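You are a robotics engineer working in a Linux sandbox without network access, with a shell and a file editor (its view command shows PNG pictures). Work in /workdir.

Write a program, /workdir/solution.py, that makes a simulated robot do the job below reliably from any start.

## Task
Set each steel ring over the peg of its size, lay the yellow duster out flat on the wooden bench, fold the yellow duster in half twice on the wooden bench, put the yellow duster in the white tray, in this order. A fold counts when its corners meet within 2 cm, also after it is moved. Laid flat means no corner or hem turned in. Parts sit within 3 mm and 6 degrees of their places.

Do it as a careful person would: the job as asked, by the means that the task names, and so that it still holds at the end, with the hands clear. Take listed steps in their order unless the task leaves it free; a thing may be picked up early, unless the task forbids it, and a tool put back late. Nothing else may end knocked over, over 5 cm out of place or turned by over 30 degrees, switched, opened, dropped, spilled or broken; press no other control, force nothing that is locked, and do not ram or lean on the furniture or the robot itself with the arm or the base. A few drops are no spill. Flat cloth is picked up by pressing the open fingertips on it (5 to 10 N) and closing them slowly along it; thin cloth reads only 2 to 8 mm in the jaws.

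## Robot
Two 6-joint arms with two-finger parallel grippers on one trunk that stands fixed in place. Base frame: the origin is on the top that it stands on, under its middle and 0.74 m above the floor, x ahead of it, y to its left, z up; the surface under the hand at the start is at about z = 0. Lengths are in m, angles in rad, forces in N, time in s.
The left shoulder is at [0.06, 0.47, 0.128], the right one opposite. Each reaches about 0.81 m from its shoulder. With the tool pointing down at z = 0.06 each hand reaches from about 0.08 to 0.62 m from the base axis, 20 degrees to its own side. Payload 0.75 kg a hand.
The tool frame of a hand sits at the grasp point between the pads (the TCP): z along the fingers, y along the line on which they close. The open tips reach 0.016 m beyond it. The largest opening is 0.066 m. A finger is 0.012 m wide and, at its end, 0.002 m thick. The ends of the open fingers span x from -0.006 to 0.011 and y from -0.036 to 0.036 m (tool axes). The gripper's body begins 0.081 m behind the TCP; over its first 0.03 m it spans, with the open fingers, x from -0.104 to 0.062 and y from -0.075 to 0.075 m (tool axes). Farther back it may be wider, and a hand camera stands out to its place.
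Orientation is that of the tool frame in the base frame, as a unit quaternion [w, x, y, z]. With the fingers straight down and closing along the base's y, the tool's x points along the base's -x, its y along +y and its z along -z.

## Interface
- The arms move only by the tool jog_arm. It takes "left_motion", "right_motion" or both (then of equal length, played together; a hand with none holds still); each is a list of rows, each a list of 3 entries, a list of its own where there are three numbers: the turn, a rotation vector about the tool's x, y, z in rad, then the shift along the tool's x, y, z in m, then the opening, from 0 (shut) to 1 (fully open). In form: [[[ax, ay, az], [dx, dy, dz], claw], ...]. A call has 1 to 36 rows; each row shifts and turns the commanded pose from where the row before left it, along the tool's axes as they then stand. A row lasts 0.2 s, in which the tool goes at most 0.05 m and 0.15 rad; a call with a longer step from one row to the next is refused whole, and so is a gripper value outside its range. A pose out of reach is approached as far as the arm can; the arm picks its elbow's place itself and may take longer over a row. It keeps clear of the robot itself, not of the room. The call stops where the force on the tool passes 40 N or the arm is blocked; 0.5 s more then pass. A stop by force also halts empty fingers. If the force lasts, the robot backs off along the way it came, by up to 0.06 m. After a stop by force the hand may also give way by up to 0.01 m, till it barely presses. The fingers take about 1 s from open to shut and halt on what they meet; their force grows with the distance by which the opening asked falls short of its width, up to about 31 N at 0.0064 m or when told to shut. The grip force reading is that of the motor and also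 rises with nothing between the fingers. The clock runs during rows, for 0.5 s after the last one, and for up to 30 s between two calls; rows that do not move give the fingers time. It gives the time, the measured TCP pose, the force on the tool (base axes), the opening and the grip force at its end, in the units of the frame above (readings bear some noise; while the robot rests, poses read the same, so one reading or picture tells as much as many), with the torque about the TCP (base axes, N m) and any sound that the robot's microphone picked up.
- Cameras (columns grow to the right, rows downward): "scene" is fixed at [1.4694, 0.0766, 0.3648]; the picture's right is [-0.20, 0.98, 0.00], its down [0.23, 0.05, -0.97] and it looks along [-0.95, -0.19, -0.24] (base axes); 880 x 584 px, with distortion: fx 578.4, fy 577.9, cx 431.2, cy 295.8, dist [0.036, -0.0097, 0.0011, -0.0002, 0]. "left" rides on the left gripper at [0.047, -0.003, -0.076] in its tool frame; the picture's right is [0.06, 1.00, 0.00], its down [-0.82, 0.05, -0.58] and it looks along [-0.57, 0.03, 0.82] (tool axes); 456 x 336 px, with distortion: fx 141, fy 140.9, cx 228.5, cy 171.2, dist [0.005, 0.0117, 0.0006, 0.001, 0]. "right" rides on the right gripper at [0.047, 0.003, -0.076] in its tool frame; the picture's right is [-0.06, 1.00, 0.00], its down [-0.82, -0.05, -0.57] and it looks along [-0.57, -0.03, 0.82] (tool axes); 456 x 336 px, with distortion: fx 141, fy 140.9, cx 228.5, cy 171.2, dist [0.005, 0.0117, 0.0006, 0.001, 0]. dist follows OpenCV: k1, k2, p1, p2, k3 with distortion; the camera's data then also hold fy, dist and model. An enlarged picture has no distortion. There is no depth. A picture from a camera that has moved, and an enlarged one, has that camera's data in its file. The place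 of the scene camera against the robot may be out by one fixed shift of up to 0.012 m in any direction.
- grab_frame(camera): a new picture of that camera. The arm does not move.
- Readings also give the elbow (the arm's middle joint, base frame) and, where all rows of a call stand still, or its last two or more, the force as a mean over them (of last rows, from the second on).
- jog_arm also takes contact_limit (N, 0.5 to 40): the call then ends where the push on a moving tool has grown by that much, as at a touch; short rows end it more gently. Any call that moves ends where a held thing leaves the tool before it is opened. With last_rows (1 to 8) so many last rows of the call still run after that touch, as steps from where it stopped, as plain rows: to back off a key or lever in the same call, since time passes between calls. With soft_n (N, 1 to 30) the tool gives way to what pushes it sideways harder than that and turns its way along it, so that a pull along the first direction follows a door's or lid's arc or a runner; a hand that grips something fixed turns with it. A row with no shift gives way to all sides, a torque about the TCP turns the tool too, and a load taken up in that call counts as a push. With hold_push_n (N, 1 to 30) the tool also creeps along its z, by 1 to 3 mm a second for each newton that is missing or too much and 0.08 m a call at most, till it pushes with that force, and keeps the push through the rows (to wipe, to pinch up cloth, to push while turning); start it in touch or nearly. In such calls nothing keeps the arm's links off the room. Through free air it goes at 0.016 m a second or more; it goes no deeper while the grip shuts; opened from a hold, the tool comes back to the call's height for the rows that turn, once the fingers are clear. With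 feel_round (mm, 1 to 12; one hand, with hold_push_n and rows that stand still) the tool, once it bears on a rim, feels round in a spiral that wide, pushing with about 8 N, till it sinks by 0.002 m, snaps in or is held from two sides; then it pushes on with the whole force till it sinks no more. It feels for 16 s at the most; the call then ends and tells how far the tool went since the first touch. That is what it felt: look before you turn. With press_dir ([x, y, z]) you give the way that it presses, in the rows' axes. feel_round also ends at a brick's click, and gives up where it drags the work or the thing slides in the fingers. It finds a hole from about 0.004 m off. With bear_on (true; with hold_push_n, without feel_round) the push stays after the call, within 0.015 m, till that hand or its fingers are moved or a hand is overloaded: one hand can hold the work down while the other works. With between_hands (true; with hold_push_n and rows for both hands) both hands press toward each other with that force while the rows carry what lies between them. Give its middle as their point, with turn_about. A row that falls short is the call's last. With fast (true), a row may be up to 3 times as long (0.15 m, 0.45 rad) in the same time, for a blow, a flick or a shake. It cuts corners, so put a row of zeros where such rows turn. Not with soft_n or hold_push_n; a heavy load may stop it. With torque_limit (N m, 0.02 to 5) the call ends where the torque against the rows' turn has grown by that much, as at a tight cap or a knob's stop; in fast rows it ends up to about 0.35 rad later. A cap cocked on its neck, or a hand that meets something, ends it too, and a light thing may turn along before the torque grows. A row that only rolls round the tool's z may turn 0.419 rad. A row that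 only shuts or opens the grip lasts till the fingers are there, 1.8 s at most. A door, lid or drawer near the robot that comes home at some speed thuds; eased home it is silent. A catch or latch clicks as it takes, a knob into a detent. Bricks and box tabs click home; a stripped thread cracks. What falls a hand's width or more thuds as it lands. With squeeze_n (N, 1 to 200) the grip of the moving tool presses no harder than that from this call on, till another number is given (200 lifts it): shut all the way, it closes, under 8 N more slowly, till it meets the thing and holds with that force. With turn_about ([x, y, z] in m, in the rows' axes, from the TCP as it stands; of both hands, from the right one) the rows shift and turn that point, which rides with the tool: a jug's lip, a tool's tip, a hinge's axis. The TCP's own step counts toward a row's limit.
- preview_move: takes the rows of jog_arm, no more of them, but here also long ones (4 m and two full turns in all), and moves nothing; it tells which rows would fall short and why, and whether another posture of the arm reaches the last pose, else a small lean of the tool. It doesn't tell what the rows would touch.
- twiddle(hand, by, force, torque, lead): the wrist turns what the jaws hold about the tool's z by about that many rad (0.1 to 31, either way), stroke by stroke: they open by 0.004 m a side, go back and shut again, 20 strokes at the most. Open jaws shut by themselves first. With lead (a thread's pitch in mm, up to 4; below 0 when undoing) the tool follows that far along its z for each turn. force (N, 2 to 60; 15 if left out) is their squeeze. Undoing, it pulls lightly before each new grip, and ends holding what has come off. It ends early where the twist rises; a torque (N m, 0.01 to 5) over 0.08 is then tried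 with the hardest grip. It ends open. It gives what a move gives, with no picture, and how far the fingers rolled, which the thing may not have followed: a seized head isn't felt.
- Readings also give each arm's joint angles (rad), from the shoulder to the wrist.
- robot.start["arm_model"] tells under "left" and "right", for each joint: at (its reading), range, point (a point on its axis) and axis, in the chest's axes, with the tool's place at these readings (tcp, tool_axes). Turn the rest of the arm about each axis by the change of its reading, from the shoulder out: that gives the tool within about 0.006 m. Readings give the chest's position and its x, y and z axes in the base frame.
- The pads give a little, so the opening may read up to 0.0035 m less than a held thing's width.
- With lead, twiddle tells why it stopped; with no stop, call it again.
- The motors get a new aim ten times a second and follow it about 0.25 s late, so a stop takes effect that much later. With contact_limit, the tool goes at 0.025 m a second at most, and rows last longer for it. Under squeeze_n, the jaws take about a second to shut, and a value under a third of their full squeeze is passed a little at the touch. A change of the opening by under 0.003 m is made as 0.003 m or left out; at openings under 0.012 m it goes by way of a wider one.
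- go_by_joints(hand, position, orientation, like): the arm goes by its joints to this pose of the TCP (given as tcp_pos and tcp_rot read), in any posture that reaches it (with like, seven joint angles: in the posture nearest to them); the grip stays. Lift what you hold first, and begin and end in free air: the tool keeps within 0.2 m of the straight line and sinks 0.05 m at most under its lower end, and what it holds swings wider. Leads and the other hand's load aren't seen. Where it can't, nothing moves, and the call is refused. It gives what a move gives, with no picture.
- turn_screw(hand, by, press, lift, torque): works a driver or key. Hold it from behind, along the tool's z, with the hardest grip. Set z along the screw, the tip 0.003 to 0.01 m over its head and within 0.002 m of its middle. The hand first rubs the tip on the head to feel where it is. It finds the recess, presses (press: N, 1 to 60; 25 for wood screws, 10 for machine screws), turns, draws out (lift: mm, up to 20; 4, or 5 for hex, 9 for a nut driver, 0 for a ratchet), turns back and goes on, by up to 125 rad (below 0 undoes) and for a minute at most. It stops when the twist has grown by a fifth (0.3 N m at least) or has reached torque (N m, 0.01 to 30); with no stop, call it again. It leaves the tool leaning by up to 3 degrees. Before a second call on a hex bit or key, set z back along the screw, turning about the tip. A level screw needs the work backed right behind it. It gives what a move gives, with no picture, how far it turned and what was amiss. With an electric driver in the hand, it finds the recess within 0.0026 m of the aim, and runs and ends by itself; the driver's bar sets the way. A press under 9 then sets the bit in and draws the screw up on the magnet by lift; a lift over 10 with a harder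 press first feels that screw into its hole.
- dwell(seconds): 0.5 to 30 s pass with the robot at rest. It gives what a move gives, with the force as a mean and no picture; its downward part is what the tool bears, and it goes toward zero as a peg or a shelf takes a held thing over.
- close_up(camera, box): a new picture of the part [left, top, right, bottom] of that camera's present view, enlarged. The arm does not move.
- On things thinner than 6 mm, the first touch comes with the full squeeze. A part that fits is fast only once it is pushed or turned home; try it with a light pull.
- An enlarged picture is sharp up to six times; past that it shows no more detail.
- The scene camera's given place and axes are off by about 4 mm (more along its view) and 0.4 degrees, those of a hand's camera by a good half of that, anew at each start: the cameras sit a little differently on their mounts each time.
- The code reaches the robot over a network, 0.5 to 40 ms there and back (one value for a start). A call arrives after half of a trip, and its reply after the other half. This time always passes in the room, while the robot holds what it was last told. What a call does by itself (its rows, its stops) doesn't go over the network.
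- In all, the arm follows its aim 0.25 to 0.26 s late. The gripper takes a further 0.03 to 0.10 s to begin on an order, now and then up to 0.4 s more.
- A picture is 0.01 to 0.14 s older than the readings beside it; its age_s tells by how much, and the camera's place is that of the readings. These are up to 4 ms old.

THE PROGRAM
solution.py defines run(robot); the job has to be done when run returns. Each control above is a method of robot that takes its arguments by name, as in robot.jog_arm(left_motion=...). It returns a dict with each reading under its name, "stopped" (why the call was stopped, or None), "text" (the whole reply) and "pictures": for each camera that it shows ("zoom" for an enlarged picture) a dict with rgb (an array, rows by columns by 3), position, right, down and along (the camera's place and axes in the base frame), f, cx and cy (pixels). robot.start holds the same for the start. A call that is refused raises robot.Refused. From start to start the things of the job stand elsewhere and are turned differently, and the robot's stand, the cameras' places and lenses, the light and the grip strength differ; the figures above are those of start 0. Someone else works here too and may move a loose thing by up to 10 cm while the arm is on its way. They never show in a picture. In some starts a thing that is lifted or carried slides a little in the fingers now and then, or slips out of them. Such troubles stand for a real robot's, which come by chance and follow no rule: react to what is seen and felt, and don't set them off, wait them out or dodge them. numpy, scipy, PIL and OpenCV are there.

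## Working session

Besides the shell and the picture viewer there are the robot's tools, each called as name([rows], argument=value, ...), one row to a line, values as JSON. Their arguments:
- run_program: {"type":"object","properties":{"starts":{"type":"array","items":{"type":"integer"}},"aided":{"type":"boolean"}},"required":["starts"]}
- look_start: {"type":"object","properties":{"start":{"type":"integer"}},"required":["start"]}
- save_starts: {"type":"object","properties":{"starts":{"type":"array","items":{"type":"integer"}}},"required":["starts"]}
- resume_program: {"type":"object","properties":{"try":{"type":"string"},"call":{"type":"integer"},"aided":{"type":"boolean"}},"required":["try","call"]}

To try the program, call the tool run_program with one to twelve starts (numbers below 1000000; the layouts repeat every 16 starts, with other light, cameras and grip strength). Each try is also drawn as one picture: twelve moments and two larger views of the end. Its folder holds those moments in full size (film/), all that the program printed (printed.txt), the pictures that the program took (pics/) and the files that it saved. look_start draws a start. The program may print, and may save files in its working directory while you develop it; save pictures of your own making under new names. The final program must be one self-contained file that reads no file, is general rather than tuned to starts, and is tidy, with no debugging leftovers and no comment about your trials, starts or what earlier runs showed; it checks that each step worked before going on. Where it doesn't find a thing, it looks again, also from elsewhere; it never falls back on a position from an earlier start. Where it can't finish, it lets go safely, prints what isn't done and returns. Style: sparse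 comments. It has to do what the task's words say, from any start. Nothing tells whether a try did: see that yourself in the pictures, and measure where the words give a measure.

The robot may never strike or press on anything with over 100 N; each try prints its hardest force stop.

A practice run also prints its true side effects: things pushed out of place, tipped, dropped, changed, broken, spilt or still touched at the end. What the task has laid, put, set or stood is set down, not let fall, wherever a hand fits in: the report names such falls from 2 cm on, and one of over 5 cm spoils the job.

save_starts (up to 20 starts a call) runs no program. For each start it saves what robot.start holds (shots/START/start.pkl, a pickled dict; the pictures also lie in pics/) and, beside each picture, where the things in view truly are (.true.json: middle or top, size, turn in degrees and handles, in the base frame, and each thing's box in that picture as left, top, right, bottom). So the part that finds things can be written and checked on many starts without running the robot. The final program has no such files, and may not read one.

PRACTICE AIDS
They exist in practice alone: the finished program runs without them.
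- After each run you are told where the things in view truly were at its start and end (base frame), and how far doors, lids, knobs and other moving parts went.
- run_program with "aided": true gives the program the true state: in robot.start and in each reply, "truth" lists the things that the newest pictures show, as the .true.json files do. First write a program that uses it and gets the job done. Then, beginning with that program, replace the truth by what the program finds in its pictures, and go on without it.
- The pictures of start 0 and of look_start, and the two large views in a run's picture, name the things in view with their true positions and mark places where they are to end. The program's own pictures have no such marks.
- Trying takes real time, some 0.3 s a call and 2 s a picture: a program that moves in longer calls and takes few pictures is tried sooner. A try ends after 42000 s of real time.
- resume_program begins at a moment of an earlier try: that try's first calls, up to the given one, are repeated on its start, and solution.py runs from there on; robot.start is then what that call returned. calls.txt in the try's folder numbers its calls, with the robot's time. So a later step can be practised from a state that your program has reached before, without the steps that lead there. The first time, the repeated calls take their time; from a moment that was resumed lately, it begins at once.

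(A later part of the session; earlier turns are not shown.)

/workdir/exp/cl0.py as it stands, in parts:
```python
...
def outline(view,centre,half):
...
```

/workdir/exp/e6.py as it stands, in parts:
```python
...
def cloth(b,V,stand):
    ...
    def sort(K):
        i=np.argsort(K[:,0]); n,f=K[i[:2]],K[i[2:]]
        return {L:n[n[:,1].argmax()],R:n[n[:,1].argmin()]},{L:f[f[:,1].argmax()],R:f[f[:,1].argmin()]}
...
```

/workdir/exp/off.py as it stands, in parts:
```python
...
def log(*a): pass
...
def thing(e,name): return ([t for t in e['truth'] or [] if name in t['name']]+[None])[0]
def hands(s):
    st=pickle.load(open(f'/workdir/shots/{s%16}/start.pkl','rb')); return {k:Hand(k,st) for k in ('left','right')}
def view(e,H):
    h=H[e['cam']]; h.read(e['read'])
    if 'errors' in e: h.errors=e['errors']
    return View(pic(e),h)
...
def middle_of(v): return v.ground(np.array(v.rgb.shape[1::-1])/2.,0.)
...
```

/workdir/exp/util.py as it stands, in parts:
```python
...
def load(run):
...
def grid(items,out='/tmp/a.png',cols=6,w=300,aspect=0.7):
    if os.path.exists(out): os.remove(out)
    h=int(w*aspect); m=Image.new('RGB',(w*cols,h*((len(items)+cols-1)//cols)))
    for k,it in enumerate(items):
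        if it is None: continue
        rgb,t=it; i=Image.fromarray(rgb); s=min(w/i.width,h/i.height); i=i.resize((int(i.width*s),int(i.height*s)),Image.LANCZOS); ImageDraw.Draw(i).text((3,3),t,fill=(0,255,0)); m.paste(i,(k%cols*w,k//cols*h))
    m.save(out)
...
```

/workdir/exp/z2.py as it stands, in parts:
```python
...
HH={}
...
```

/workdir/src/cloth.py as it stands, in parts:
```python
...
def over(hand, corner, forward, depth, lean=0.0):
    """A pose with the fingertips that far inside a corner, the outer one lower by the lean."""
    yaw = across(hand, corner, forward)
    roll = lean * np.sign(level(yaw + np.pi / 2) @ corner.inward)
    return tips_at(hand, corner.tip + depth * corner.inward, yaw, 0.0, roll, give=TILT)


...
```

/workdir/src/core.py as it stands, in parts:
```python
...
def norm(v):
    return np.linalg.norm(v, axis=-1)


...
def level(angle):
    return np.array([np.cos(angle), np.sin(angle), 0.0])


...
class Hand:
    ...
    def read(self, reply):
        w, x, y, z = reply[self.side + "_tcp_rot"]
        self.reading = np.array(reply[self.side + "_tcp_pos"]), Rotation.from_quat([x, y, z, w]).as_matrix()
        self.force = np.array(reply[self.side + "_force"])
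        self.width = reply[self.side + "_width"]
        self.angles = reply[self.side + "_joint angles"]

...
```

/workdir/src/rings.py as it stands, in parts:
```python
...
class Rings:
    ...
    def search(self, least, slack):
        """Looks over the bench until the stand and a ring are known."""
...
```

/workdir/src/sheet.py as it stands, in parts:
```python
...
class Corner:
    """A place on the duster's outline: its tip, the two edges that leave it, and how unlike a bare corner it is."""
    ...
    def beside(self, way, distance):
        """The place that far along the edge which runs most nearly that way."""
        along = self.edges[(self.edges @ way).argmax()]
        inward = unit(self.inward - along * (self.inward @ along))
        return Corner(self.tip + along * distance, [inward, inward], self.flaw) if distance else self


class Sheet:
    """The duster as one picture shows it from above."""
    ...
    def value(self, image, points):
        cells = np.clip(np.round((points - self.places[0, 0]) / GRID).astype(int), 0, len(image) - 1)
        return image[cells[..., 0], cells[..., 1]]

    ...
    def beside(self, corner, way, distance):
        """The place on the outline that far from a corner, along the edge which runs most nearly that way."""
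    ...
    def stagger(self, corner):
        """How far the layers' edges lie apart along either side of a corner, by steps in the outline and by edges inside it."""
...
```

```bash
cd /workdir && for s in 204 207 208 210; do echo == $s; grep -hE "^(TROUBLE the right|DUSTER trail|SHORT|TIP take trail)" runs/033_start$s/log.txt | cut -c1-200; done; for s in 205 206 209 211 213 217 218 219; do echo == $s; grep -hE "^(TROUBLE no|DUSTER trail|SHORT|TIP take trail)" runs/033_start$s/log.txt | cut -c1-170; done
```

```text
== 204
DUSTER trail open 0.36 top 0.048 own [[219, 199, 1], [231, 382, 37], [252, 236, 1], [311, 83, 2]] sides [187 152 164 148] diag [ 50 311]
TIP take trail right [292.  80.] moved [ 3. -4.] in 74 flaw 5.5 [0.6 1.4 0.4 3.  0.  0. ]
TROUBLE the right hand does not reach [0.3  0.09 0.  ]
DUSTER trail open 0.35 top 0.06 own [[255, 278, 1], [324, 152, 1], [235, 116, 1], [227, 362, 55]] sides [144  96 252 104] diag [163 238]
TIP take trail right [360. 114.] moved [ 0. -1.] in 139 flaw 2.6 [1.  0.2 0.  1.4 0.  0. ]
== 207
DUSTER trail open 0.35 top 0.073 own [[279, 127, 2], [198, 98, 5], [292, 276, 1], [272, 355, 23]] sides [ 86 201  84 229] diag [150 268]
TIP take trail right [191.  95.] moved [-1.  1.] in 76 flaw 1.0 [0.2 0.2 0.  0.7 0.  0. ]
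TROUBLE the right hand does not reach [0.2  0.12 0.  ]
DUSTER trail open 0.33 top 0.06 own [[198, 216, 1], [259, 389, 59], [199, 220, 3], [374, 117, 1]] sides [192 188 203 202] diag [  5 301]
TIP take trail right [334.  75.] moved [-0.  1.] in 85 flaw 3.7 [0.3 0.5 0.  3.  0.  0. ]
DUSTER trail open 0.36 top 0.062 own [[265, 135, 3], [255, 374, 43], [205, 232, 1], [378, 98, 1]] sides [243 156 219 119] diag [114 305]
TIP take trail right [357.  77.] moved [-0. -1.] in 100 flaw 6.9 [1.3 1.2 1.3 3.  0.  0. ]
DUSTER trail open 0.41 top 0.064 own [[271, 80, 1], [227, 278, 5], [267, 424, 1], [283, 142, 1]] sides [203 151 282  63] diag [344 147]
TIP take trail right [266.  77.] moved [-1.  1.] in 102 flaw 1.1 [0.1 0.2 0.  0.7 0.  0. ]
TIP take trail right [265.  78.] moved [ 1. -0.] in 104 flaw 0.9 [0.  0.3 0.1 0.5 0.  0. ]
== 208
DUSTER trail open 0.36 top 0.066 own [[265, 153, 28], [251, 366, 53], [192, 161, 20], [263, 95, 1]] sides [215 216  99  64] diag [ 74 276]
TIP take trail right [255.  86.] moved [-2.  1.] in 77 flaw 3.7 [2.2 1.1 0.  0.4 0.  0. ]
TROUBLE the right hand does not reach [0.26 0.11 0.  ]
DUSTER trail open 0.56 top 0.068 own [[218, 183, 1], [281, 41, 1], [236, 226, 1], [250, 367, 48]] sides [155 190 149 193] diag [ 47 331]
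TIP take trail right [281.  43.] moved [ 2. -2.] in 98 flaw 2.7 [0.6 0.3 0.1 1.6 0.  0. ]
== 210
DUSTER trail open 0.28 top 0.061 own [[224, 221, 1], [255, 361, 40], [272, 389, 56], [273, 164, 27]] sides [149  36 227  80] diag [183 198]
SHORT
DUSTER trail open 0.36 top 0.059 own [[233, 280, 1], [349, 146, 1], [228, 178, 1], [252, 296, 21]] sides [177 125 122  32] diag [102 180]
SHORT
DUSTER trail open 0.45 top 0.069 own [[174, 256, 34], [250, 348, 34], [223, 163, 1], [323, 80, 1]] sides [119 190 130 233] diag [110 280]
TIP take trail right [315.  82.] moved [-0. -0.] in 82 flaw 1.1 [0.2 0.2 0.  0.6 0.  0. ]
TROUBLE the right hand does not reach [0.32 0.11 0.  ]
DUSTER trail open 0.54 top 0.063 own [[312, 159, 1], [148, 66, 19], [364, 174, 1], [258, 370, 48]] sides [189 242 228 223] diag [ 54 325]
TIP take trail right [148.  56.] moved [0. 1.] in 78 flaw 3.6 [1.2 0.7 0.  1.7 0.  0. ]
== 205
DUSTER trail open 0.48 top 0.063 own [[345, 26, 1], [152, 134, 1], [253, 367, 63], [244, 212, 1]] sides [221 261 167 212] diag [359 121]
TIP take trail right [344.  23.] moved [1. 1.] in 95 flaw 1.5 [0.2 0.2 0.  1.  0.  0. ]
== 206
DUSTER trail open 0.48 top 0.05 own [[319, 5, 1], [152, 128, 1], [252, 367, 44], [185, 164, 1]] sides [207 263 218 208] diag [371  49]
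TIP take trail right [322.   4.] moved [-0. -1.] in 86 flaw 1.0 [0.3 0.2 0.  0.5 0.  0. ]
DUSTER trail open 0.35 top 0.063 own [[335, 39, 8], [219, 212, 5], [257, 416, 28], [252, 202, 1]] sides [208 209 216 183] diag [386  35]
TIP take trail right [341.  43.] moved [ 1. -2.] in 128 flaw 7.2 [2.3 0.5 1.5 3.  0.  0. ]
== 209
DUSTER trail open 0.39 top 0.06 own [[325, 26, 1], [247, 119, 3], [257, 365, 60], [232, 234, 7]] sides [121 253 144 228] diag [351 116]
TIP take trail right [318.  29.] moved [ 1. -1.] in 83 flaw 5.0 [0.7 1.  0.4 3.  0.  0. ]
== 211
DUSTER trail open 0.39 top 0.067 own [[257, 172, 4], [248, 367, 56], [190, 167, 17], [198, 83, 6]] sides [202 212  85 107] diag [ 68 293]
TIP take trail right [196.  84.] moved [ 2. -1.] in 85 flaw 1.6 [0.3 0.3 0.  1.  0.  0. ]
TROUBLE no second corner shows
DUSTER trail open 0.34 top 0.07 own [[315, 175, 1], [251, 393, 48], [250, 185, 2], [197, 90, 1]] sides [232 213 109 145] diag [ 66 311]
TIP take trail right [224.  81.] moved [ 5. -3.] in 104 flaw 5.5 [0.6 0.9 1.1 3.  0.  0. ]
== 213
DUSTER trail open 0.36 top 0.063 own [[201, 163, 18], [252, 359, 49], [192, 137, 18], [268, 61, 1]] sides [205 232 109 123] diag [ 28 302]
TIP take trail right [268.  60.] moved [1. 1.] in 82 flaw 0.8 [0.2 0.2 0.  0.4 0.  0. ]
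DUSTER trail open 0.28 top 0.07 own [[222, 134, 1], [252, 355, 1], [345, 304, 1], [187, 235, 13]] sides [223 106 173 108] diag [210 137]
SHORT
DUSTER trail open 0.45 top 0.06 own [[253, 385, 52], [304, 164, 1], [208, -11, 3], [160, 133, 14]] sides [232 200 152 271] diag [402 148]
TIP take trail right [210. -10.] moved [-0.  1.] in 78 flaw 0.7 [0.1 0.2 0.  0.4 0.  0. ]
DUSTER trail open 0.39 top 0.061 own [[250, 375, 53], [247, 159, 1], [319, -17, 3], [183, 173, 1]] sides [222 190 234 219] diag [401  66]
TIP take trail right [321. -16.] moved [-0.  5.] in 105 flaw 6.6 [1.4 1.4 0.8 3.  0.  0. ]
== 217
DUSTER trail open 0.4 top 0.059 own [[242, 188, 3], [253, 377, 51], [209, 280, 1], [313, 71, 1]] sides [195 118 233 137] diag [ 98 316]
TIP take trail right [358.  72.] moved [-1.  1.] in 134 flaw 4.1 [0.8 0.3 0.  3.  0.  0. ]
DUSTER trail open 0.37 top 0.056 own [[256, 286, 1], [283, 85, 3], [235, 129, 1], [251, 374, 56]] sides [203  65 252 104] diag [158 296]
TIP take trail right [289.  85.] moved [ 0. -1.] in 93 flaw 4.7 [1.4 0.9 0.2 2.2 0.  0. ]
== 218
DUSTER trail open 0.47 top 0.043 own [[323, -8, 1], [155, 124, 1], [250, 377, 41], [210, 173, 1]] sides [214 273 212 213] diag [394  74]
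TIP take trail right [327.  -8.] moved [ 0. -2.] in 86 flaw 0.9 [0.2 0.2 0.  0.5 0.  0. ]
DUSTER trail open 0.41 top 0.067 own [[315, 234, 6], [201, 101, 1], [287, 240, 12], [276, 373, 48]] sides [175 164 138 150] diag [ 29 286]
TIP take trail right [172.  85.] moved [ 5. -9.] in 67 flaw 2.1 [0.3 0.5 0.3 1.1 0.  0. ]
== 219
DUSTER trail open 0.41 top 0.065 own [[211, 25, 1], [342, 136, 1], [251, 382, 65], [195, 157, 11]] sides [172 270 238 133] diag [365 149]
TIP take trail right [214.  27.] moved [-1.  0.] in 90 flaw 0.8 [0.4 0.2 0.  0.2 0.  0. ]
```

```bash
cd /workdir; python3 exp/util.py 4 400 'zoom (ironed|stowed)|packet up|down stow' runs/033_start{205,209,219} && cat exp/z1.py exp/z4.py | head -80
```

```text
exec(open('/workdir/exp/off.py').read())
import glob,re
D=[]
for r in sorted(glob.glob('/workdir/runs/029_*')+glob.glob('/workdir/runs/03[0-9]_*')):
    r=os.path.basename(r); s=int(r.split('start')[1]); L=load(r); H=None
    for i,e in enumerate(L):
        if e['tag'].startswith('zoom '):
            H=H or hands(s)
            T=thing(e,'yellow duster'); o=np.array(T['own_corners'])
            D.append(dict(run=r,s=s,tag=e['tag'][5:],e=e,prev=L[i-1],own=o,spread=norm(o[:,None]-o).max(),flat=norm((o[:,None]-o)[...,:2]).max()))
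pickle.dump(D,open('/tmp/zoom.pkl','wb')); print(len(D))
for d in D: print(d['run'][:3],d['s'],d['tag'],round(d['spread']*1000),round(d['flat']*1000),end=' | ')
exec(open('/workdir/exp/off.py').read())
P=pickle.load(open('/tmp/zoom2.pkl','rb')); HH={}; out=[]
for d in P:
    if d['s'] in (179,187,191) and d['tag']=='stowed': continue
    H=HH.setdefault(d['s'],None) or hands(d['s']); HH[d['s']]=H
    vp=view(d['prev'],H); sh=Sheet(vp,middle_of(vp),0.1,d['z']); k=Corner(d['tip'],d['edges'],d['flaw'])
    a=sh.stagger(k); sh.view=view(d['e'],H); b=sh.stagger(k)
    out.append((d['flat'],f"{d['s']}{d['tag'][:2]} {d['spread']*1000:.0f}/{d['flat']*1000:.0f}: {norm(a)*1000:.0f} {norm(b)*1000:.0f}"))
print(' | '.join(s for f,s in sorted(out) if f<0.045))
```

View /tmp/a.png

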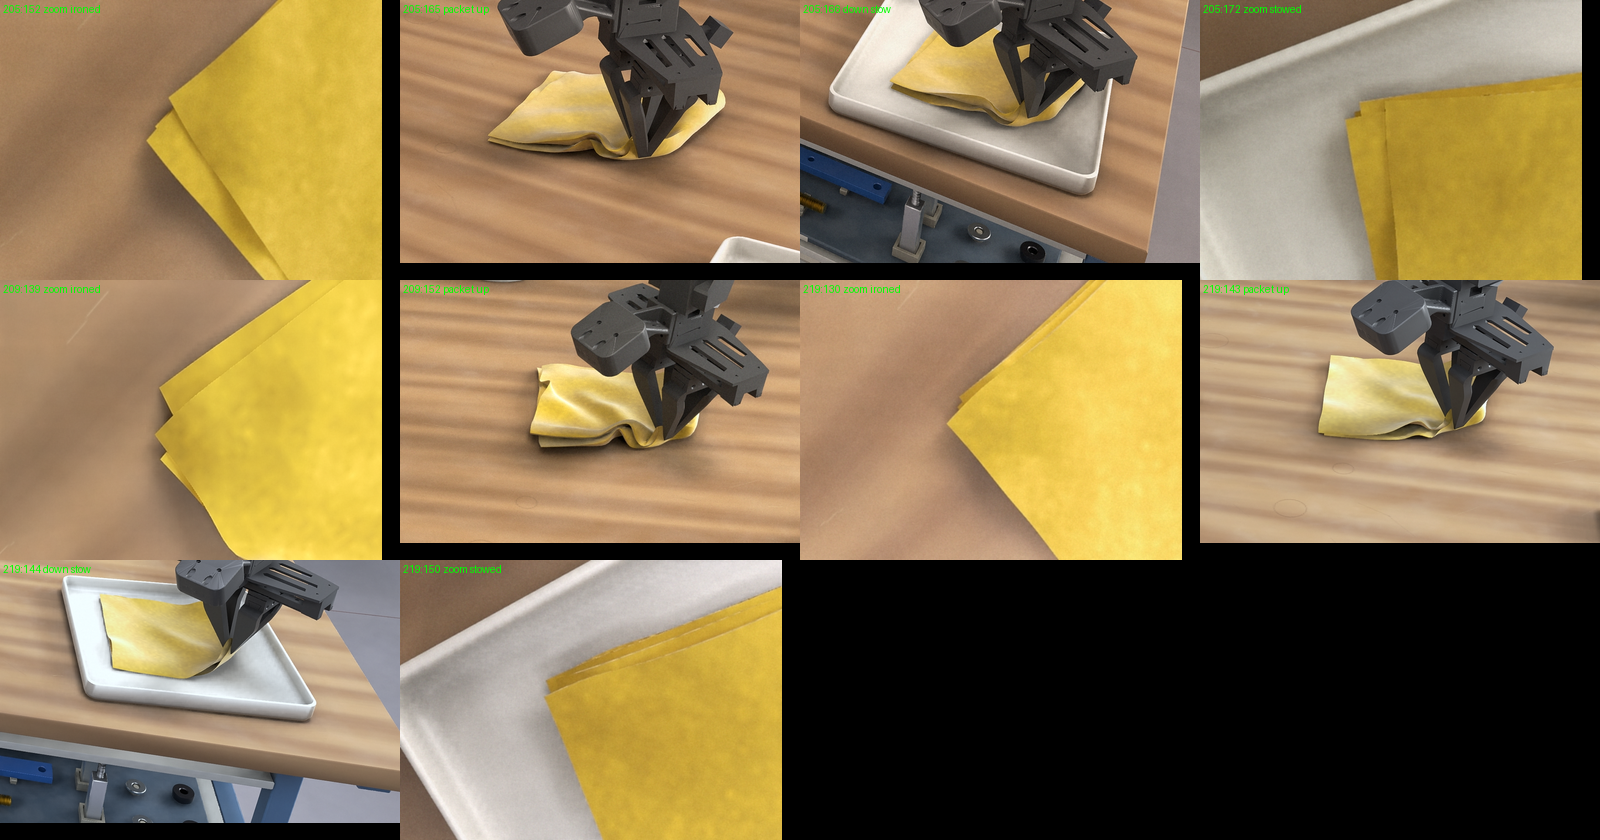

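```bash
cd /workdir && python3 - <<'EOF'
exec(open('/workdir/exp/off.py').read())
ims=[]
for r in ('033_start205','033_start219'):
    L=load(r)
    k=[i for i,e in enumerate(L) if e['tag']=='down stow'][-1]
    print([e['tag'] for e in L[k:]])
    for e in L[k+1:]:
        if e['tag'] in('over2','state2','tray','packet stowed'):
            im=cv2.imdecode(np.frombuffer(e['png'],np.uint8),1)[...,::-1]; ims.append(cv2.resize(im,(450,320)))
n=len(ims)//2
cv2.imwrite('/tmp/a.png',np.vstack([np.hstack(ims[:n]),np.hstack(ims[n:])]))
EOF
grep -hE "^(PACKET tidy (ironed|slid)|PACKET check)" runs/03[12]_start*/log.txt | head -0; sed -n 1,40p exp/z2.py
```

```text
['down stow', 'over2', 'over2', 'state2', 'tray', 'take check', 'zoom stowed', 'packet stowed']
['down stow', 'over2', 'over2', 'state2', 'tray', 'take check', 'zoom stowed', 'packet stowed']
exec(open('/workdir/exp/off.py').read())
D=pickle.load(open('/tmp/zoom.pkl','rb'))
HH={}
def setup(d):
    H=HH.setdefault(d['s'],None) or hands(d['s']); HH[d['s']]=H
    z=0.005+0.003*(d['tag']=='stowed')
    vp=view(d['prev'],H); c=vp.ground(np.array(vp.rgb.shape[1::-1])/2.,0.)
    v=view(d['e'],H); m=v.ground(np.array(v.rgb.shape[1::-1])/2.,0.)
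    sh=Sheet(vp,c,0.1,z)
    # guess: inward from the two picture centres, edges from the outline
    inward=unit(sh.middle*[1,1,0]-m); best=None
    for a in np.radians(np.arange(0,360,2)):
        if level(a)@inward<0.8: continue
        g=Corner(m-0.015*level(a),[level(a-np.pi/4),level(a+np.pi/4)])
        k=sh.square(g)
        if k is None: continue
        shown=sh.outline[sh.value(sh.hidden,sh.outline)==0]; q=(shown-k.tip)@k.edges.T
        sc=((abs(q).min(1)<0.0012)&(q.max(1)>0.02)&(q.max(1)<0.09)).sum()
        if best is None or sc>best[0]: best=(sc,k)
    return v,sh,(best[1] if best else None),z
P=[]
for d in D:
    try: v,sh,k,z=setup(d)
    except Trouble: continue
    if k is None: print('none',d['s'],d['tag']); continue
    old=sh.stagger(k)
    P.append(dict(d,tip=k.tip,edges=k.edges,flaw=k.flaw,z=z,old=old))
pickle.dump(P,open('/tmp/zoom2.pkl','wb'))
items=[]
for d in P:
    if d['tag'] in('stowed','ironed') and d['spread']<0.05:
        v=view(d['e'],HH[d['s']]); t=np.arange(-0.012,0.06,0.0003)
        pts=at(d['tip'],d['z'])+t[:,None,None]*d['edges'][1]+t[None,:,None]*d['edges'][0]
        im=v.sample(v.rgb.astype(np.float32),v.project(pts))
        g=np.log(im+6)[...,:2].mean(2)
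        hp=cv2.GaussianBlur(g,(0,0),1.0)-cv2.GaussianBlur(g,(0,0),5)
        items.append((np.repeat(np.clip(128+hp*1500,0,255).astype(np.uint8)[...,None],3,2),f"{d['s']} {d['tag']} {d['spread']*1000:.0f}/{d['flat']*1000:.0f}"))
grid(items,cols=9,w=210,aspect=1.0)
```

View /tmp/a.png

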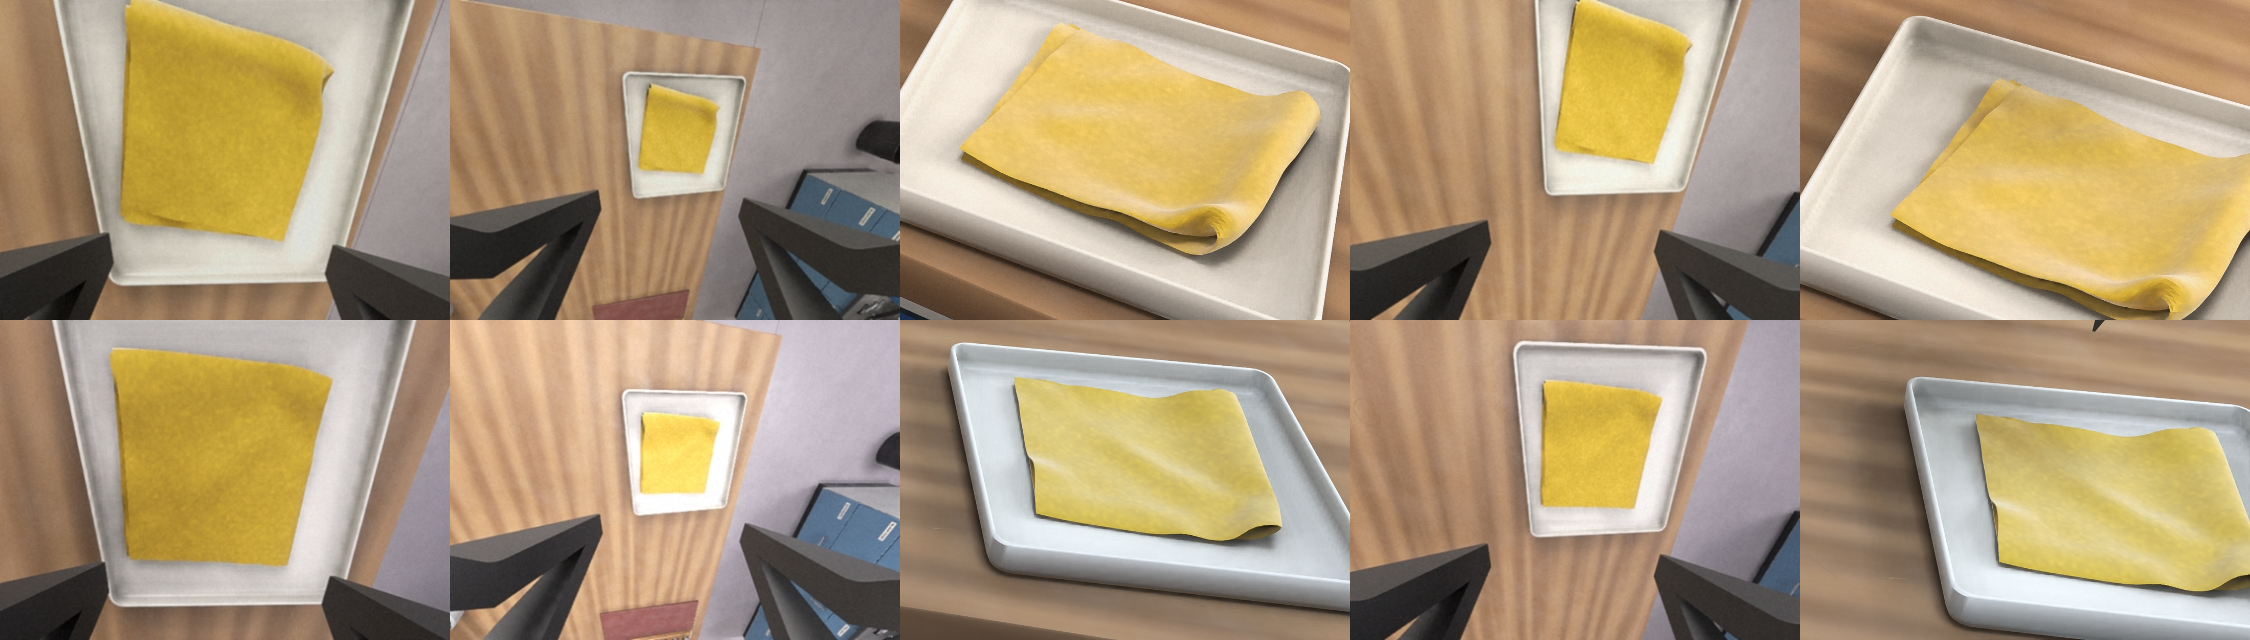

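```bash
cd /workdir && python3 exp/z1.py >/dev/null && python3 exp/z2.py && cat > exp/z5.py <<'EOF'
exec(open('/workdir/exp/off.py').read())
P=pickle.load(open('/tmp/zoom2.pkl','rb')); HH={}; out=[]
for d in P:
    if d['s'] in (179,187,191) and d['tag']=='stowed': continue
    H=HH.setdefault(d['s'],None) or hands(d['s']); HH[d['s']]=H
    vp=view(d['prev'],H); sh=Sheet(vp,middle_of(vp),0.1,d['z']); k=Corner(d['tip'],d['edges'],d['flaw'])
    a=sh.stagger(k)
    near=sh.outline[norm(sh.outline-k.tip)<0.04]; q=(near-k.tip)@k.edges.T
    sp=[]
    for w in (0.2,0.3,0.45):
        sp.append(norm(near[(q@[1,w]).argmin()]-near[(q@[w,1]).argmin()]))
    out.append((d['spread'],f"{d['s']}{d['tag'][:2]} {d['spread']*1000:.0f}/{d['flat']*1000:.0f}: {norm(a)*1000:.0f} f{d['flaw']*2:.0f} t"+','.join(f'{x*1000:.0f}' for x in sp)))
print(' | '.join(s for f,s in sorted(out) if f<0.06))
EOF
python3 exp/z5.py
```

```text
195la 3/3: 2 f-0 t2,2,1 | 195ir 4/3: 57 f-1 t5,4,3 | 203st 8/7: 7 f2 t7,6,3 | 210la 8/6: 4 f8 t4,3,2 | 191la 9/8: 13 f1 t4,3,2 | 203sl 9/9: 4 f-2 t4,3,2 | 191ir 9/8: 2 f1 t4,3,2 | 145ir 10/7: 8 f5 t11,5,3 | 147ir 10/6: 2 f1 t6,5,1 | 179ir 10/10: 6 f4 t13,5,1 | 203ir 10/10: 4 f-1 t6,5,4 | 177sl 10/7: 2 f3 t10,4,3 | 202sl 11/10: 3 f-1 t11,3,2 | 203la 11/11: 2 f0 t8,2,1 | 145st 11/8: 8 f3 t7,7,4 | 177ir 11/8: 4 f2 t3,3,2 | 219st 11/9: 6 f4 t5,4,3 | 179la 11/11: 6 f7 t20,7,2 | 185sl 11/11: 13 f3 t11,11,10 | 193ir 11/11: 10 f1 t4,3,2 | 202la 11/11: 5 f6 t5,4,3 | 185ir 12/12: 12 f3 t11,10,8 | 187ir 12/9: 8 f-1 t2,1,1 | 202ir 12/11: 3 f0 t4,3,2 | 193la 12/12: 13 f4 t2,2,1 | 193sl 12/12: 11 f1 t4,2,2 | 147st 12/9: 8 f1 t5,4,3 | 147la 12/10: 6 f3 t7,5,2 | 185la 12/12: 14 f6 t11,11,10 | 205st 13/13: 13 f4 t8,8,7 | 204ir 14/14: 5 f4 t17,4,2 | 200sl 14/10: 12 f-1 t2,2,1 | 200ir 14/10: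 8 f-1 t4,3,2 | 219la 14/14: 3 f8 t9,8,7 | 177st 15/10: 8 f0 t5,4,2 | 219ir 16/15: 2 f2 t8,2,1 | 187la 16/11: 8 f1 t4,3,2 | 204la 16/15: 9 f3 t19,2,1 | 205ir 16/16: 13 f3 t19,7,2 | 205sl 16/16: 14 f4 t18,7,4 | 205la 16/16: 16 f4 t7,4,2 | 196la 16/15: 11 f9 t17,16,14 | 196ir 16/16: 11 f8 t14,13,12 | 219sl 16/15: 3 f1 t11,3,2 | 196sl 16/16: 11 f10 t13,13,12 | 202st 16/16: 14 f2 t12,3,2 | 209la 17/16: 15 f12 t20,20,18 | 200st 17/13: 11 f1 t3,2,2 | 196st 17/17: 15 f12 t19,19,17 | 197la 17/10: 8 f4 t4,3,2 | 200la 17/13: 14 f3 t4,3,2 | 198la 18/17: 18 f7 t7,6,5 | 197ir 18/10: 6 f1 t10,3,2 | 197sl 18/11: 6 f1 t10,3,2 | 201sl 19/16: 12 f1 t3,2,1 | 199ir 19/14: 10 f4 t10,8,2 | 199sl 19/14: 9 f5 t9,7,4 | 201ir 19/16: 13 f2 t10,4,3 | 209sl 19/19: 14 f12 t21,21,14 | 156ir 19/19: 21 f5 t11,11,10 | 145la 20/11: 4 f3 t8,7,2 | 209ir 20/20: 14 f10 t21,19,13 | 197st 21/15: 15 f2 t7,3,2 | 156la 21/20: 22 f2 t14,14,12 | 198ir 21/21: 18 f8 t24,4,2 | 199st 21/16: 16 f2 t3,3,3 | 198sl 22/22: 19 f7 t23,1,1 | 177la 22/10: 8 f4 t2,2,1 | 192la 23/21: 16 f9 t20,14,12 | 192sl 23/22: 17 f8 t17,16,15 | 192ir 24/22: 16 f8 t14,14,13 | 201la 24/18: 16 f5 t4,3,2 | 186ir 25/24: 13 f4 t14,12,8 | 185st 26/26: 27 f4 t12,6,1 | 192st 28/26: 25 f7 t13,11,10 | 176ir 29/27: 20 f7 t22,12,3 | 201st 30/28: 26 f3 t28,6,3 | 155ir 30/29: 33 f17 t37,36,35 | 199la 30/26: 30 f5 t7,6,1 | 176sl 30/28: 22 f7 t24,23,5 | 193st 31/31: 30 f6 t12,9,8 | 186la 31/31: 29 f8 t15,10,8 | 155la 32/30: 37 f25 t41,41,39 | 198st 34/34: 33 f3 t5,4,2 | 158la 34/27: 17 f3 t36,35,2 | 176la 35/32: 19 f9 t14,13,11 | 155la 35/31: 36 f33 t37,36,36 | 152ir 35/35: 37 f6 t24,17,16 | 152la 36/35: 41 f6 t19,18,17 | 157la 36/36: 6 f8 t14,11,5 | 158ir 37/36: 7 f3 t8,7,5 | 157ir 37/36: 11 f13 t26,17,12 | 155la 38/38: 21 f11 t23,4,2 | 176st 41/35: 39 f4 t6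,4,3 | 152la 41/36: 44 f4 t44,41,1 | 152ir 42/36: 50 f14 t41,40,13 | 155ir 43/43: 22 f8 t27,4,2 | 152la 43/38: 50 f21 t44,44,43 | 189la 43/43: 2 f2 t2,1,1 | 189sl 45/45: 4 f-2 t2,2,1 | 189ir 46/46: 4 f-2 t2,2,1 | 159la 47/47: 45 f4 t2,2,1 | 189st 48/47: 10 f2 t7,3,2 | 159ir 51/51: 6 f5 t3,3,1 | 153ir 52/51: 51 f31 t52,52,51 | 159la 52/52: 57 f10 t3,3,3 | 153la 53/53: 48 f33 t53,53,53 | 190la 54/54: 8 f4 t5,4,2 | 153la 56/56: 73 f28 t50,50,48 | 146la 60/59: 32 f18 t45,43,35
```

```bash
cd /workdir && python3 - <<'EOF'
import re,glob,numpy as np
for n in ('026','027','028','029','030','031','032','033'):
    rows=[]
    for r in sorted(glob.glob(f'runs/{n}_start*')):
        try: txt=open(r+'/log.txt').read()
        except: continue
        T=np.array([[float(a),float(b)] for a,b in re.findall(r'^\s+\[(\d+)s t=([\d.]+)',txt,re.M)])
        m=re.search(r'^SHEET t=(\d+)',txt,re.M)
        if not m or len(T)<10: continue
        t0=float(m.group(1))+15; w0=np.interp(t0,T[:,1],T[:,0])
        rows.append([ (np.interp(w+600,T[:,0],T[:,1])-np.interp(w,T[:,0],T[:,1])) if w>=w0 and w+600<=T[-1,0] else np.nan for w in range(600,7200,600)])
    if rows:
        R=np.array(rows); print(n,len(rows),' '.join('%5.1f(%d)'%(600/np.nanmean(c),np.isfinite(c).sum()) for c in R.T if np.isfinite(c).any()))
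EOF
python3 - <<'EOF'
exec(open('/workdir/exp/off.py').read())
P=pickle.load(open('/tmp/zoom2.pkl','rb'))
for d in P:
    if d['s']==195:
        H=hands(195); vp=view(d['prev'],H); sh=Sheet(vp,middle_of(vp),0.1,d['z']); k=Corner(d['tip'],d['edges'],d['flaw'])
        print(d['tag'],d['prev']['tag'],k.tip,k.edges,sh.stagger(k),d['old'],d['own'][0], (sh.value(sh.hidden,sh.outline)[norm(sh.outline-k.tip)<0.04]>0).mean())
EOF
grep -h "^PACKET tidy" runs/032_start195/log.txt | cut -c1-200
```

```text
026 12  11.1(12)   6.1(12)   6.7(12)   7.6(12)   9.6(12)   7.3(12)   6.6(9)
027 12   6.5(9)   6.4(12)   7.3(12)  10.4(12)  11.2(12)   8.8(12)   6.8(12)   5.8(1)
028 12   6.9(11)   6.9(12)   7.9(12)   8.5(11)   6.9(4)   6.7(4)
029 12   9.4(10)   6.7(11)   9.7(12)   7.3(12)   7.3(12)   7.0(12)   6.8(12)   6.2(12)   7.1(12)   7.3(12)
030 12   8.1(10)   6.1(12)   6.9(12)   7.6(12)
031 12   7.1(12)   7.0(12)   8.2(11)   7.0(8)   5.7(6)   5.6(4)
032 12   8.1(11)   5.6(12)   6.7(11)   6.7(8)   6.7(5)   6.2(4)   6.7(3)
033 12  17.5(10)  13.8(12)  11.8(12)  10.6(12)   9.8(12)  10.4(11)  11.1(11)
laid take tidy [0.2848 0.2804 0.    ] [[ 0.9986  0.0523  0.    ]
 [-0.0523  0.9986  0.    ]] [0.0014 0.0011] [0.0014 0.0011] [0.283 0.276 0.007] 0.0
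ironed take tidy [0.2836 0.2798 0.    ] [[ 0.9998  0.0175  0.    ]
 [-0.0175  0.9998  0.    ]] [0.0014 0.0567] [0.0014 0.0567] [0.282 0.275 0.006] 0.0
PACKET tidy laid own [[283, 276, 7], [284, 278, 7], [285, 278, 8], [284, 277, 5]] spread 3 open 0.27 top 0.032 excess [1, 70, 0, 1, 1, 3, 1, 0, 0, -1, 0] leeway 30.0
PACKET tidy ironed own [[282, 275, 6], [282, 276, 7], [281, 278, 8], [282, 276, 5]] spread 4 open 0.25 top 0.03 excess [1, 71, -1, 0, -2, 3, -2, 1, 0, 2, -1] leeway 30.0
```

```bash
cd /workdir && grep -l Traceback runs/02[6-9]_*/log.txt runs/03*/log.txt; grep -l "REJECT tray" runs/0*/log.txt; python3 exp/seq.py $(grep -l "REJECT tray" runs/0*/log.txt | xargs -n1 dirname); python3 - <<'EOF'
exec(open('/workdir/exp/off.py').read())
import glob,subprocess
for f in subprocess.getoutput('grep -l "REJECT tray" /workdir/runs/0*/log.txt').split():
    r=f.split('/')[-2]; L=load(r); T=[thing(e,'duster tray') for e in L if e.get('truth') and any('duster tray' in t['name'] for t in e['truth'])]
    print(r,T[0]['centre'],T[-1]['centre'])
EOF
ls runs/033_start219 runs/033_start219/pics | head -30; du -sh runs/033_start219 runs; df -h /workdir | tail -1
```

```text
runs/032_start192/log.txt
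192 S6 .23 q short .33 qta ii .0 i .0 F .5{12,17} .49{9,16} G2.0 .28{23} i .27{23} .27{23} S2.2 .25{28} m .24 qta ii .99 i .99 p ii .99 F .51{15,18} m .19 q
032_start192 [0.584, 0.359, 0.011] [0.584, 0.359, 0.011]
runs/033_start219:
calls.txt
film
film.png
log.pkl
log.txt
moves.pkl
pics
printed.txt
solution.py

runs/033_start219/pics:
000_left.json
000_left.png
000_right.json
000_right.png
000_scene.json
000_scene.png
002_zoom.json
002_zoom.png
003_zoom.json
003_zoom.png
004_zoom.json
004_zoom.png
005_zoom.json
005_zoom.png
008_zoom.json
008_zoom.png
009_zoom.json
009_zoom.png
87M	runs/033_start219
16G	runs
/dev/vda        252G   20G   62G  24% /
```

```bash
cd /workdir && grep -hE "^(PINCH pair|TIP take pair|SHEET|TROUBLE)" runs/033_start208/log.txt | tail -22 | cut -c1-190; echo; grep -hE "^(PINCH pair|TIP take pair)" runs/033_start206/log.txt | tail -9 | cut -c1-190; python3 - <<'EOF'
exec(open('/workdir/exp/off.py').read())
items=[]
for r,n in (('033_start208',12),('033_start206',8)):
    L=[e for e in load(r) if e['tag'] in('take pair','up pair')][-n:]
    items+=[(cv2.imdecode(np.frombuffer(e['png'],np.uint8),1),f"{r[-3:]} {e['n']} {e['cam']} {e['tag']}") for e in L]
grid(items,cols=5,w=340)
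EOF
```

```text
SHEET t=500 folds 0 sm 1 area 1.023 True box [297. 295.] sides [294. 292. 292. 292.] blunt [0, 9, 1, 9] all [(139, -61, 1.1), (436, -34, 2.3), (418, 246, 1.0), (136, 228, 3.9)]
TIP take pair left [419. 246.] moved [-1.  2.] in -131 flaw 1.0 [0.3 0.4 0.  0.4 0.  0. ]
TIP take pair right [434. -47.] moved [3. 5.] in 145 flaw 2.3 [0.3 0.5 0.  1.6 0.  0. ]
PINCH pair left 33 step 1.3 off [0.4 1.4 0.7] roll -1/-39 tilt 0.00 F 8.4 w 1.4 OK
PINCH pair right 33 step 1.3 off [-0.4  0.9 -0. ] roll 2/39 tilt 0.00 F 9.0 w 1.7 OK
SHEET t=570 folds 0 sm 0 area 1.024 True box [296. 299.] sides [293. 291. 293. 294.] blunt [2, 4, 13, 1] all [(415, -100, 4.9), (420, 188, 4.8), (148, 216, 1.0)]
SHEET t=595 folds 0 sm 1 area 1.025 True box [296. 298.] sides [293. 291. 293. 294.] blunt [2, 4, 12, 0] all [(415, -99, 5.0), (422, 188, 5.0), (148, 217, 1.0)]
TIP take pair left [440. 188.] moved [-17.   2.] in -124 flaw 4.3 [2.  1.2 0.  1.1 0.  0. ]
TIP take pair right [ 414. -104.] moved [1. 1.] in 130 flaw 5.2 [0.  0.2 0.  0.9 4.  0. ]
PINCH pair left 33 step 1.3 off [0.9 2.2 0.6] roll 6/-39 tilt 0.00 F 9.3 w 1.7 OK
PINCH pair right 33 step 1.3 off [ 2.5 -0.3  9.7] roll 2/39 tilt 0.00 F 14.1 w 0.0 FAIL
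TIP take pair right [ 416. -103.] moved [4. 3.] in 129 flaw 5.0 [0.2 0.3 0.  0.5 4.  0. ]
PINCH pair right 37 step 1.3 off [ 1.6 -1.8  9.8] roll -0/35 tilt 0.00 F 12.3 w 0.0 FAIL
TIP take pair right [ 420. -100.] moved [-3.  2.] in 128 flaw 4.8 [0.  0.2 0.  0.5 4.  0. ]
PINCH pair right 41 step 1.3 off [ 0.3 -2.1 10. ] roll -1/32 tilt 0.00 F 11.1 w 0.0 FAIL
TROUBLE the duster cannot be pinched there
SHEET t=644 folds 0 sm 1 area 1.021 True box [296. 296.] sides [292. 294. 292. 293.] blunt [1, 4, 19, 1] all [(417, -95, 4.4), (439, 170, 5.3), (150, 219, 1.0)]
TIP take pair left [443. 195.] moved [ -7. -24.] in -154 flaw 5.5 [2.7 0.6 0.  2.1 0.  0. ]
TIP take pair right [419. -97.] moved [-1. -2.] in 128 flaw 4.8 [0.1 0.3 0.  0.4 4.  0. ]
PINCH pair left 33 step 1.3 off [0.1 2.9 0.9] roll -2/-39 tilt 0.00 F 6.6 w 2.0 OK
PINCH pair right 33 step 1.3 off [-1.7 -0.2 10. ] roll 4/39 tilt 0.00 F 10.4 w 0.0 FAIL
TIP take pair right [417. -99.] moved [8. 8.] in 129 flaw 2.6 [0.1 0.3 0.  0.5 1.8 0. ]

TIP take pair right [426. -98.] moved [-3. -2.] in 129 flaw 7.2 [0.2 0.4 0.  2.7 4.  0. ]
PINCH pair left 33 step 1.3 off [0.9 1.5 2.1] roll 5/-39 tilt 0.00 F 6.7 w 1.4 OK
PINCH pair right 33 step 1.3 off [ 0.6 -1.8 10.8] roll -1/39 tilt 0.00 F 15.4 w 0.0 FAIL
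TIP take pair right [ 424. -100.] moved [-5.  6.] in 129 flaw 6.0 [0.7 0.6 0.  0.8 4.  0. ]
PINCH pair right 37 step 1.3 off [-0.6 -0.3 10.9] roll 5/35 tilt 0.00 F 14.9 w 0.0 FAIL
TIP take pair right [419. -94.] moved [1. 4.] in 131 flaw 4.0 [1.2 0.3 0.  0.9 1.6 0. ]
PINCH pair right 41 step 1.3 off [-0.4  0.8  0.9] roll 2/32 tilt 0.00 F 11.1 w 1.4 OK
TIP take pair left [446. 196.] moved [-1.  4.] in -137 flaw 1.1 [0.2 0.3 0.  0.6 0.  0. ]
TIP take pair right [418. -96.] moved [-18.   1.] in 111 flaw 7.7 [2.1 0.9 0.  0.8 4.  0. ]
```

View /tmp/a.png

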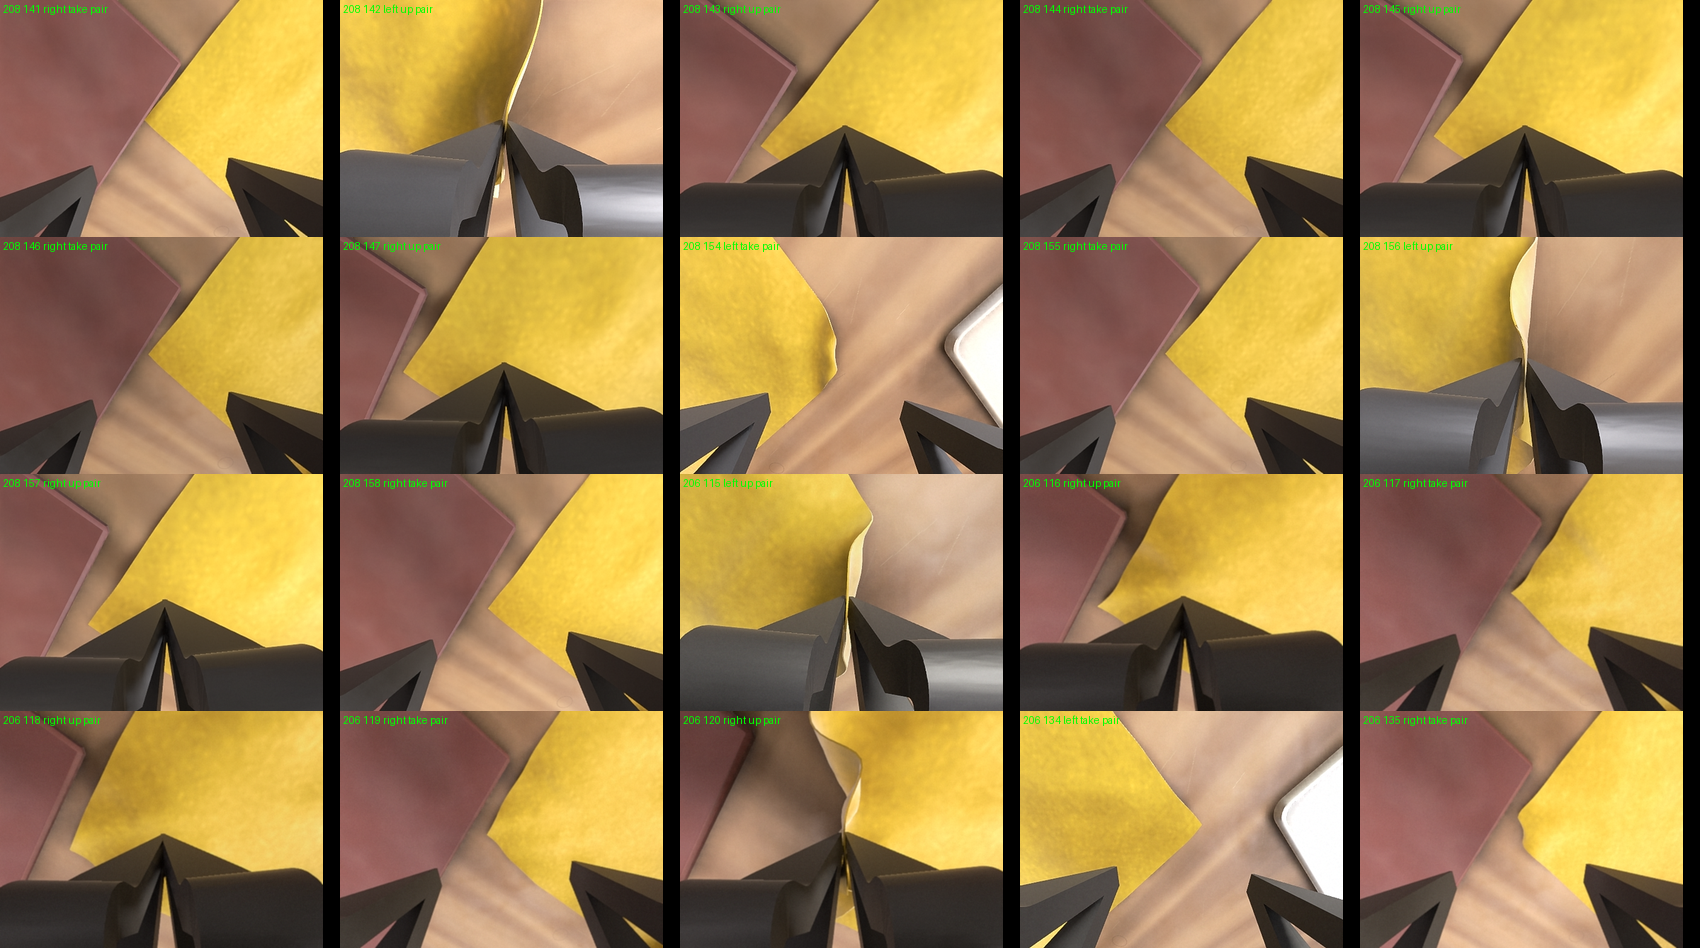

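```bash
cd /workdir && python3 - <<'EOF'
import re,glob,ast,numpy as np
rows=[]
for r in sorted(glob.glob('runs/03[0-3]_start*')):
    s=int(r.split('start')[1]); dy=100*(s%16==9); last=None
    for l in open(r+'/log.txt'):
        if l.startswith('PINCH'): last=l.split()[1]
        if l.startswith('DUSTER sheet') and last in('pair','apex'):
            op=float(l.split()[3]); c=np.array(ast.literal_eval(re.search(r'own (\[\[.*?\]\])',l).group(1)))
            if op>=0.95:
                c=c[np.argsort(c[:,0])]; n=np.sort(c[:2,1])-dy; f=np.sort(c[2:,1])-dy; rows.append((last=='pair',*n,*f))
            last=None
R=np.array(rows)
for k in (1,0):
    A=R[R[:,0]==k][:,1:]; print('pair' if k else 'apex',len(A),'near R,L far R,L mean',A.mean(0).round(),'sd',A.std(0).round(),'far R < -88:',(A[:,2]<-88).mean().round(2)); print(np.sort(A[:,2]).astype(int))
EOF
python3 - <<'EOF'
exec(open('/workdir/exp/off.py').read())
exec(open('/workdir/src/cloth.py').read())
H=hands(204); right=H['right'] if isinstance(H,dict) else H[1]
for x,y,a in ((.295,.076,74),(.19,.096,76),(.253,.087,77),(.315,.082,82),(.2,.11,60),(.334,.075,85)):
    a=np.radians(a); c=Corner((x,y),[level(a-np.pi/4),level(a+np.pi/4)]); out=[]
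    for p in (c,c.beside(level(.5),.018)):
        for d in (.01,.03):
            try: out.append(round(over(right,p,level(.5),d)[4],2))
            except Trouble: out.append(None)
    print(x,y,out)
EOF
```

```text
pair 43 near R,L far R,L mean [-74. 218. -74. 212.] sd [ 6.  7. 17. 17.] far R < -88: 0.23
[-104 -101 -100  -99  -94  -92  -92  -90  -90  -89  -88  -87  -86  -81
  -80  -79  -77  -76  -75  -75  -75  -74  -74  -73  -73  -72  -71  -70
  -69  -68  -65  -65  -65  -61  -60  -59  -58  -58  -58  -46  -41  -40
  -30]
apex 36 near R,L far R,L mean [-68. 221. -63. 219.] sd [ 8.  8. 21. 20.] far R < -88: 0.17
[-104 -104  -97  -90  -90  -90  -79  -78  -74  -71  -70  -69  -69  -68
  -68  -68  -68  -66  -63  -62  -62  -60  -59  -57  -56  -56  -53  -53
  -51  -47  -46  -45  -30  -27  -21  -14]
0.295 0.076 [None, None, np.float64(0.16), np.float64(0.24)]
0.19 0.096 [np.float64(0.0), None, np.float64(0.08), np.float64(0.16)]
0.253 0.087 [None, None, np.float64(0.12), np.float64(0.2)]
0.315 0.082 [np.float64(0.52), None, np.float64(0.2), np.float64(0.28)]
0.2 0.11 [np.float64(-0.24), None, np.float64(0.24), np.float64(0.44)]
0.334 0.075 [np.float64(0.4), None, np.float64(0.2), np.float64(0.24)]
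```

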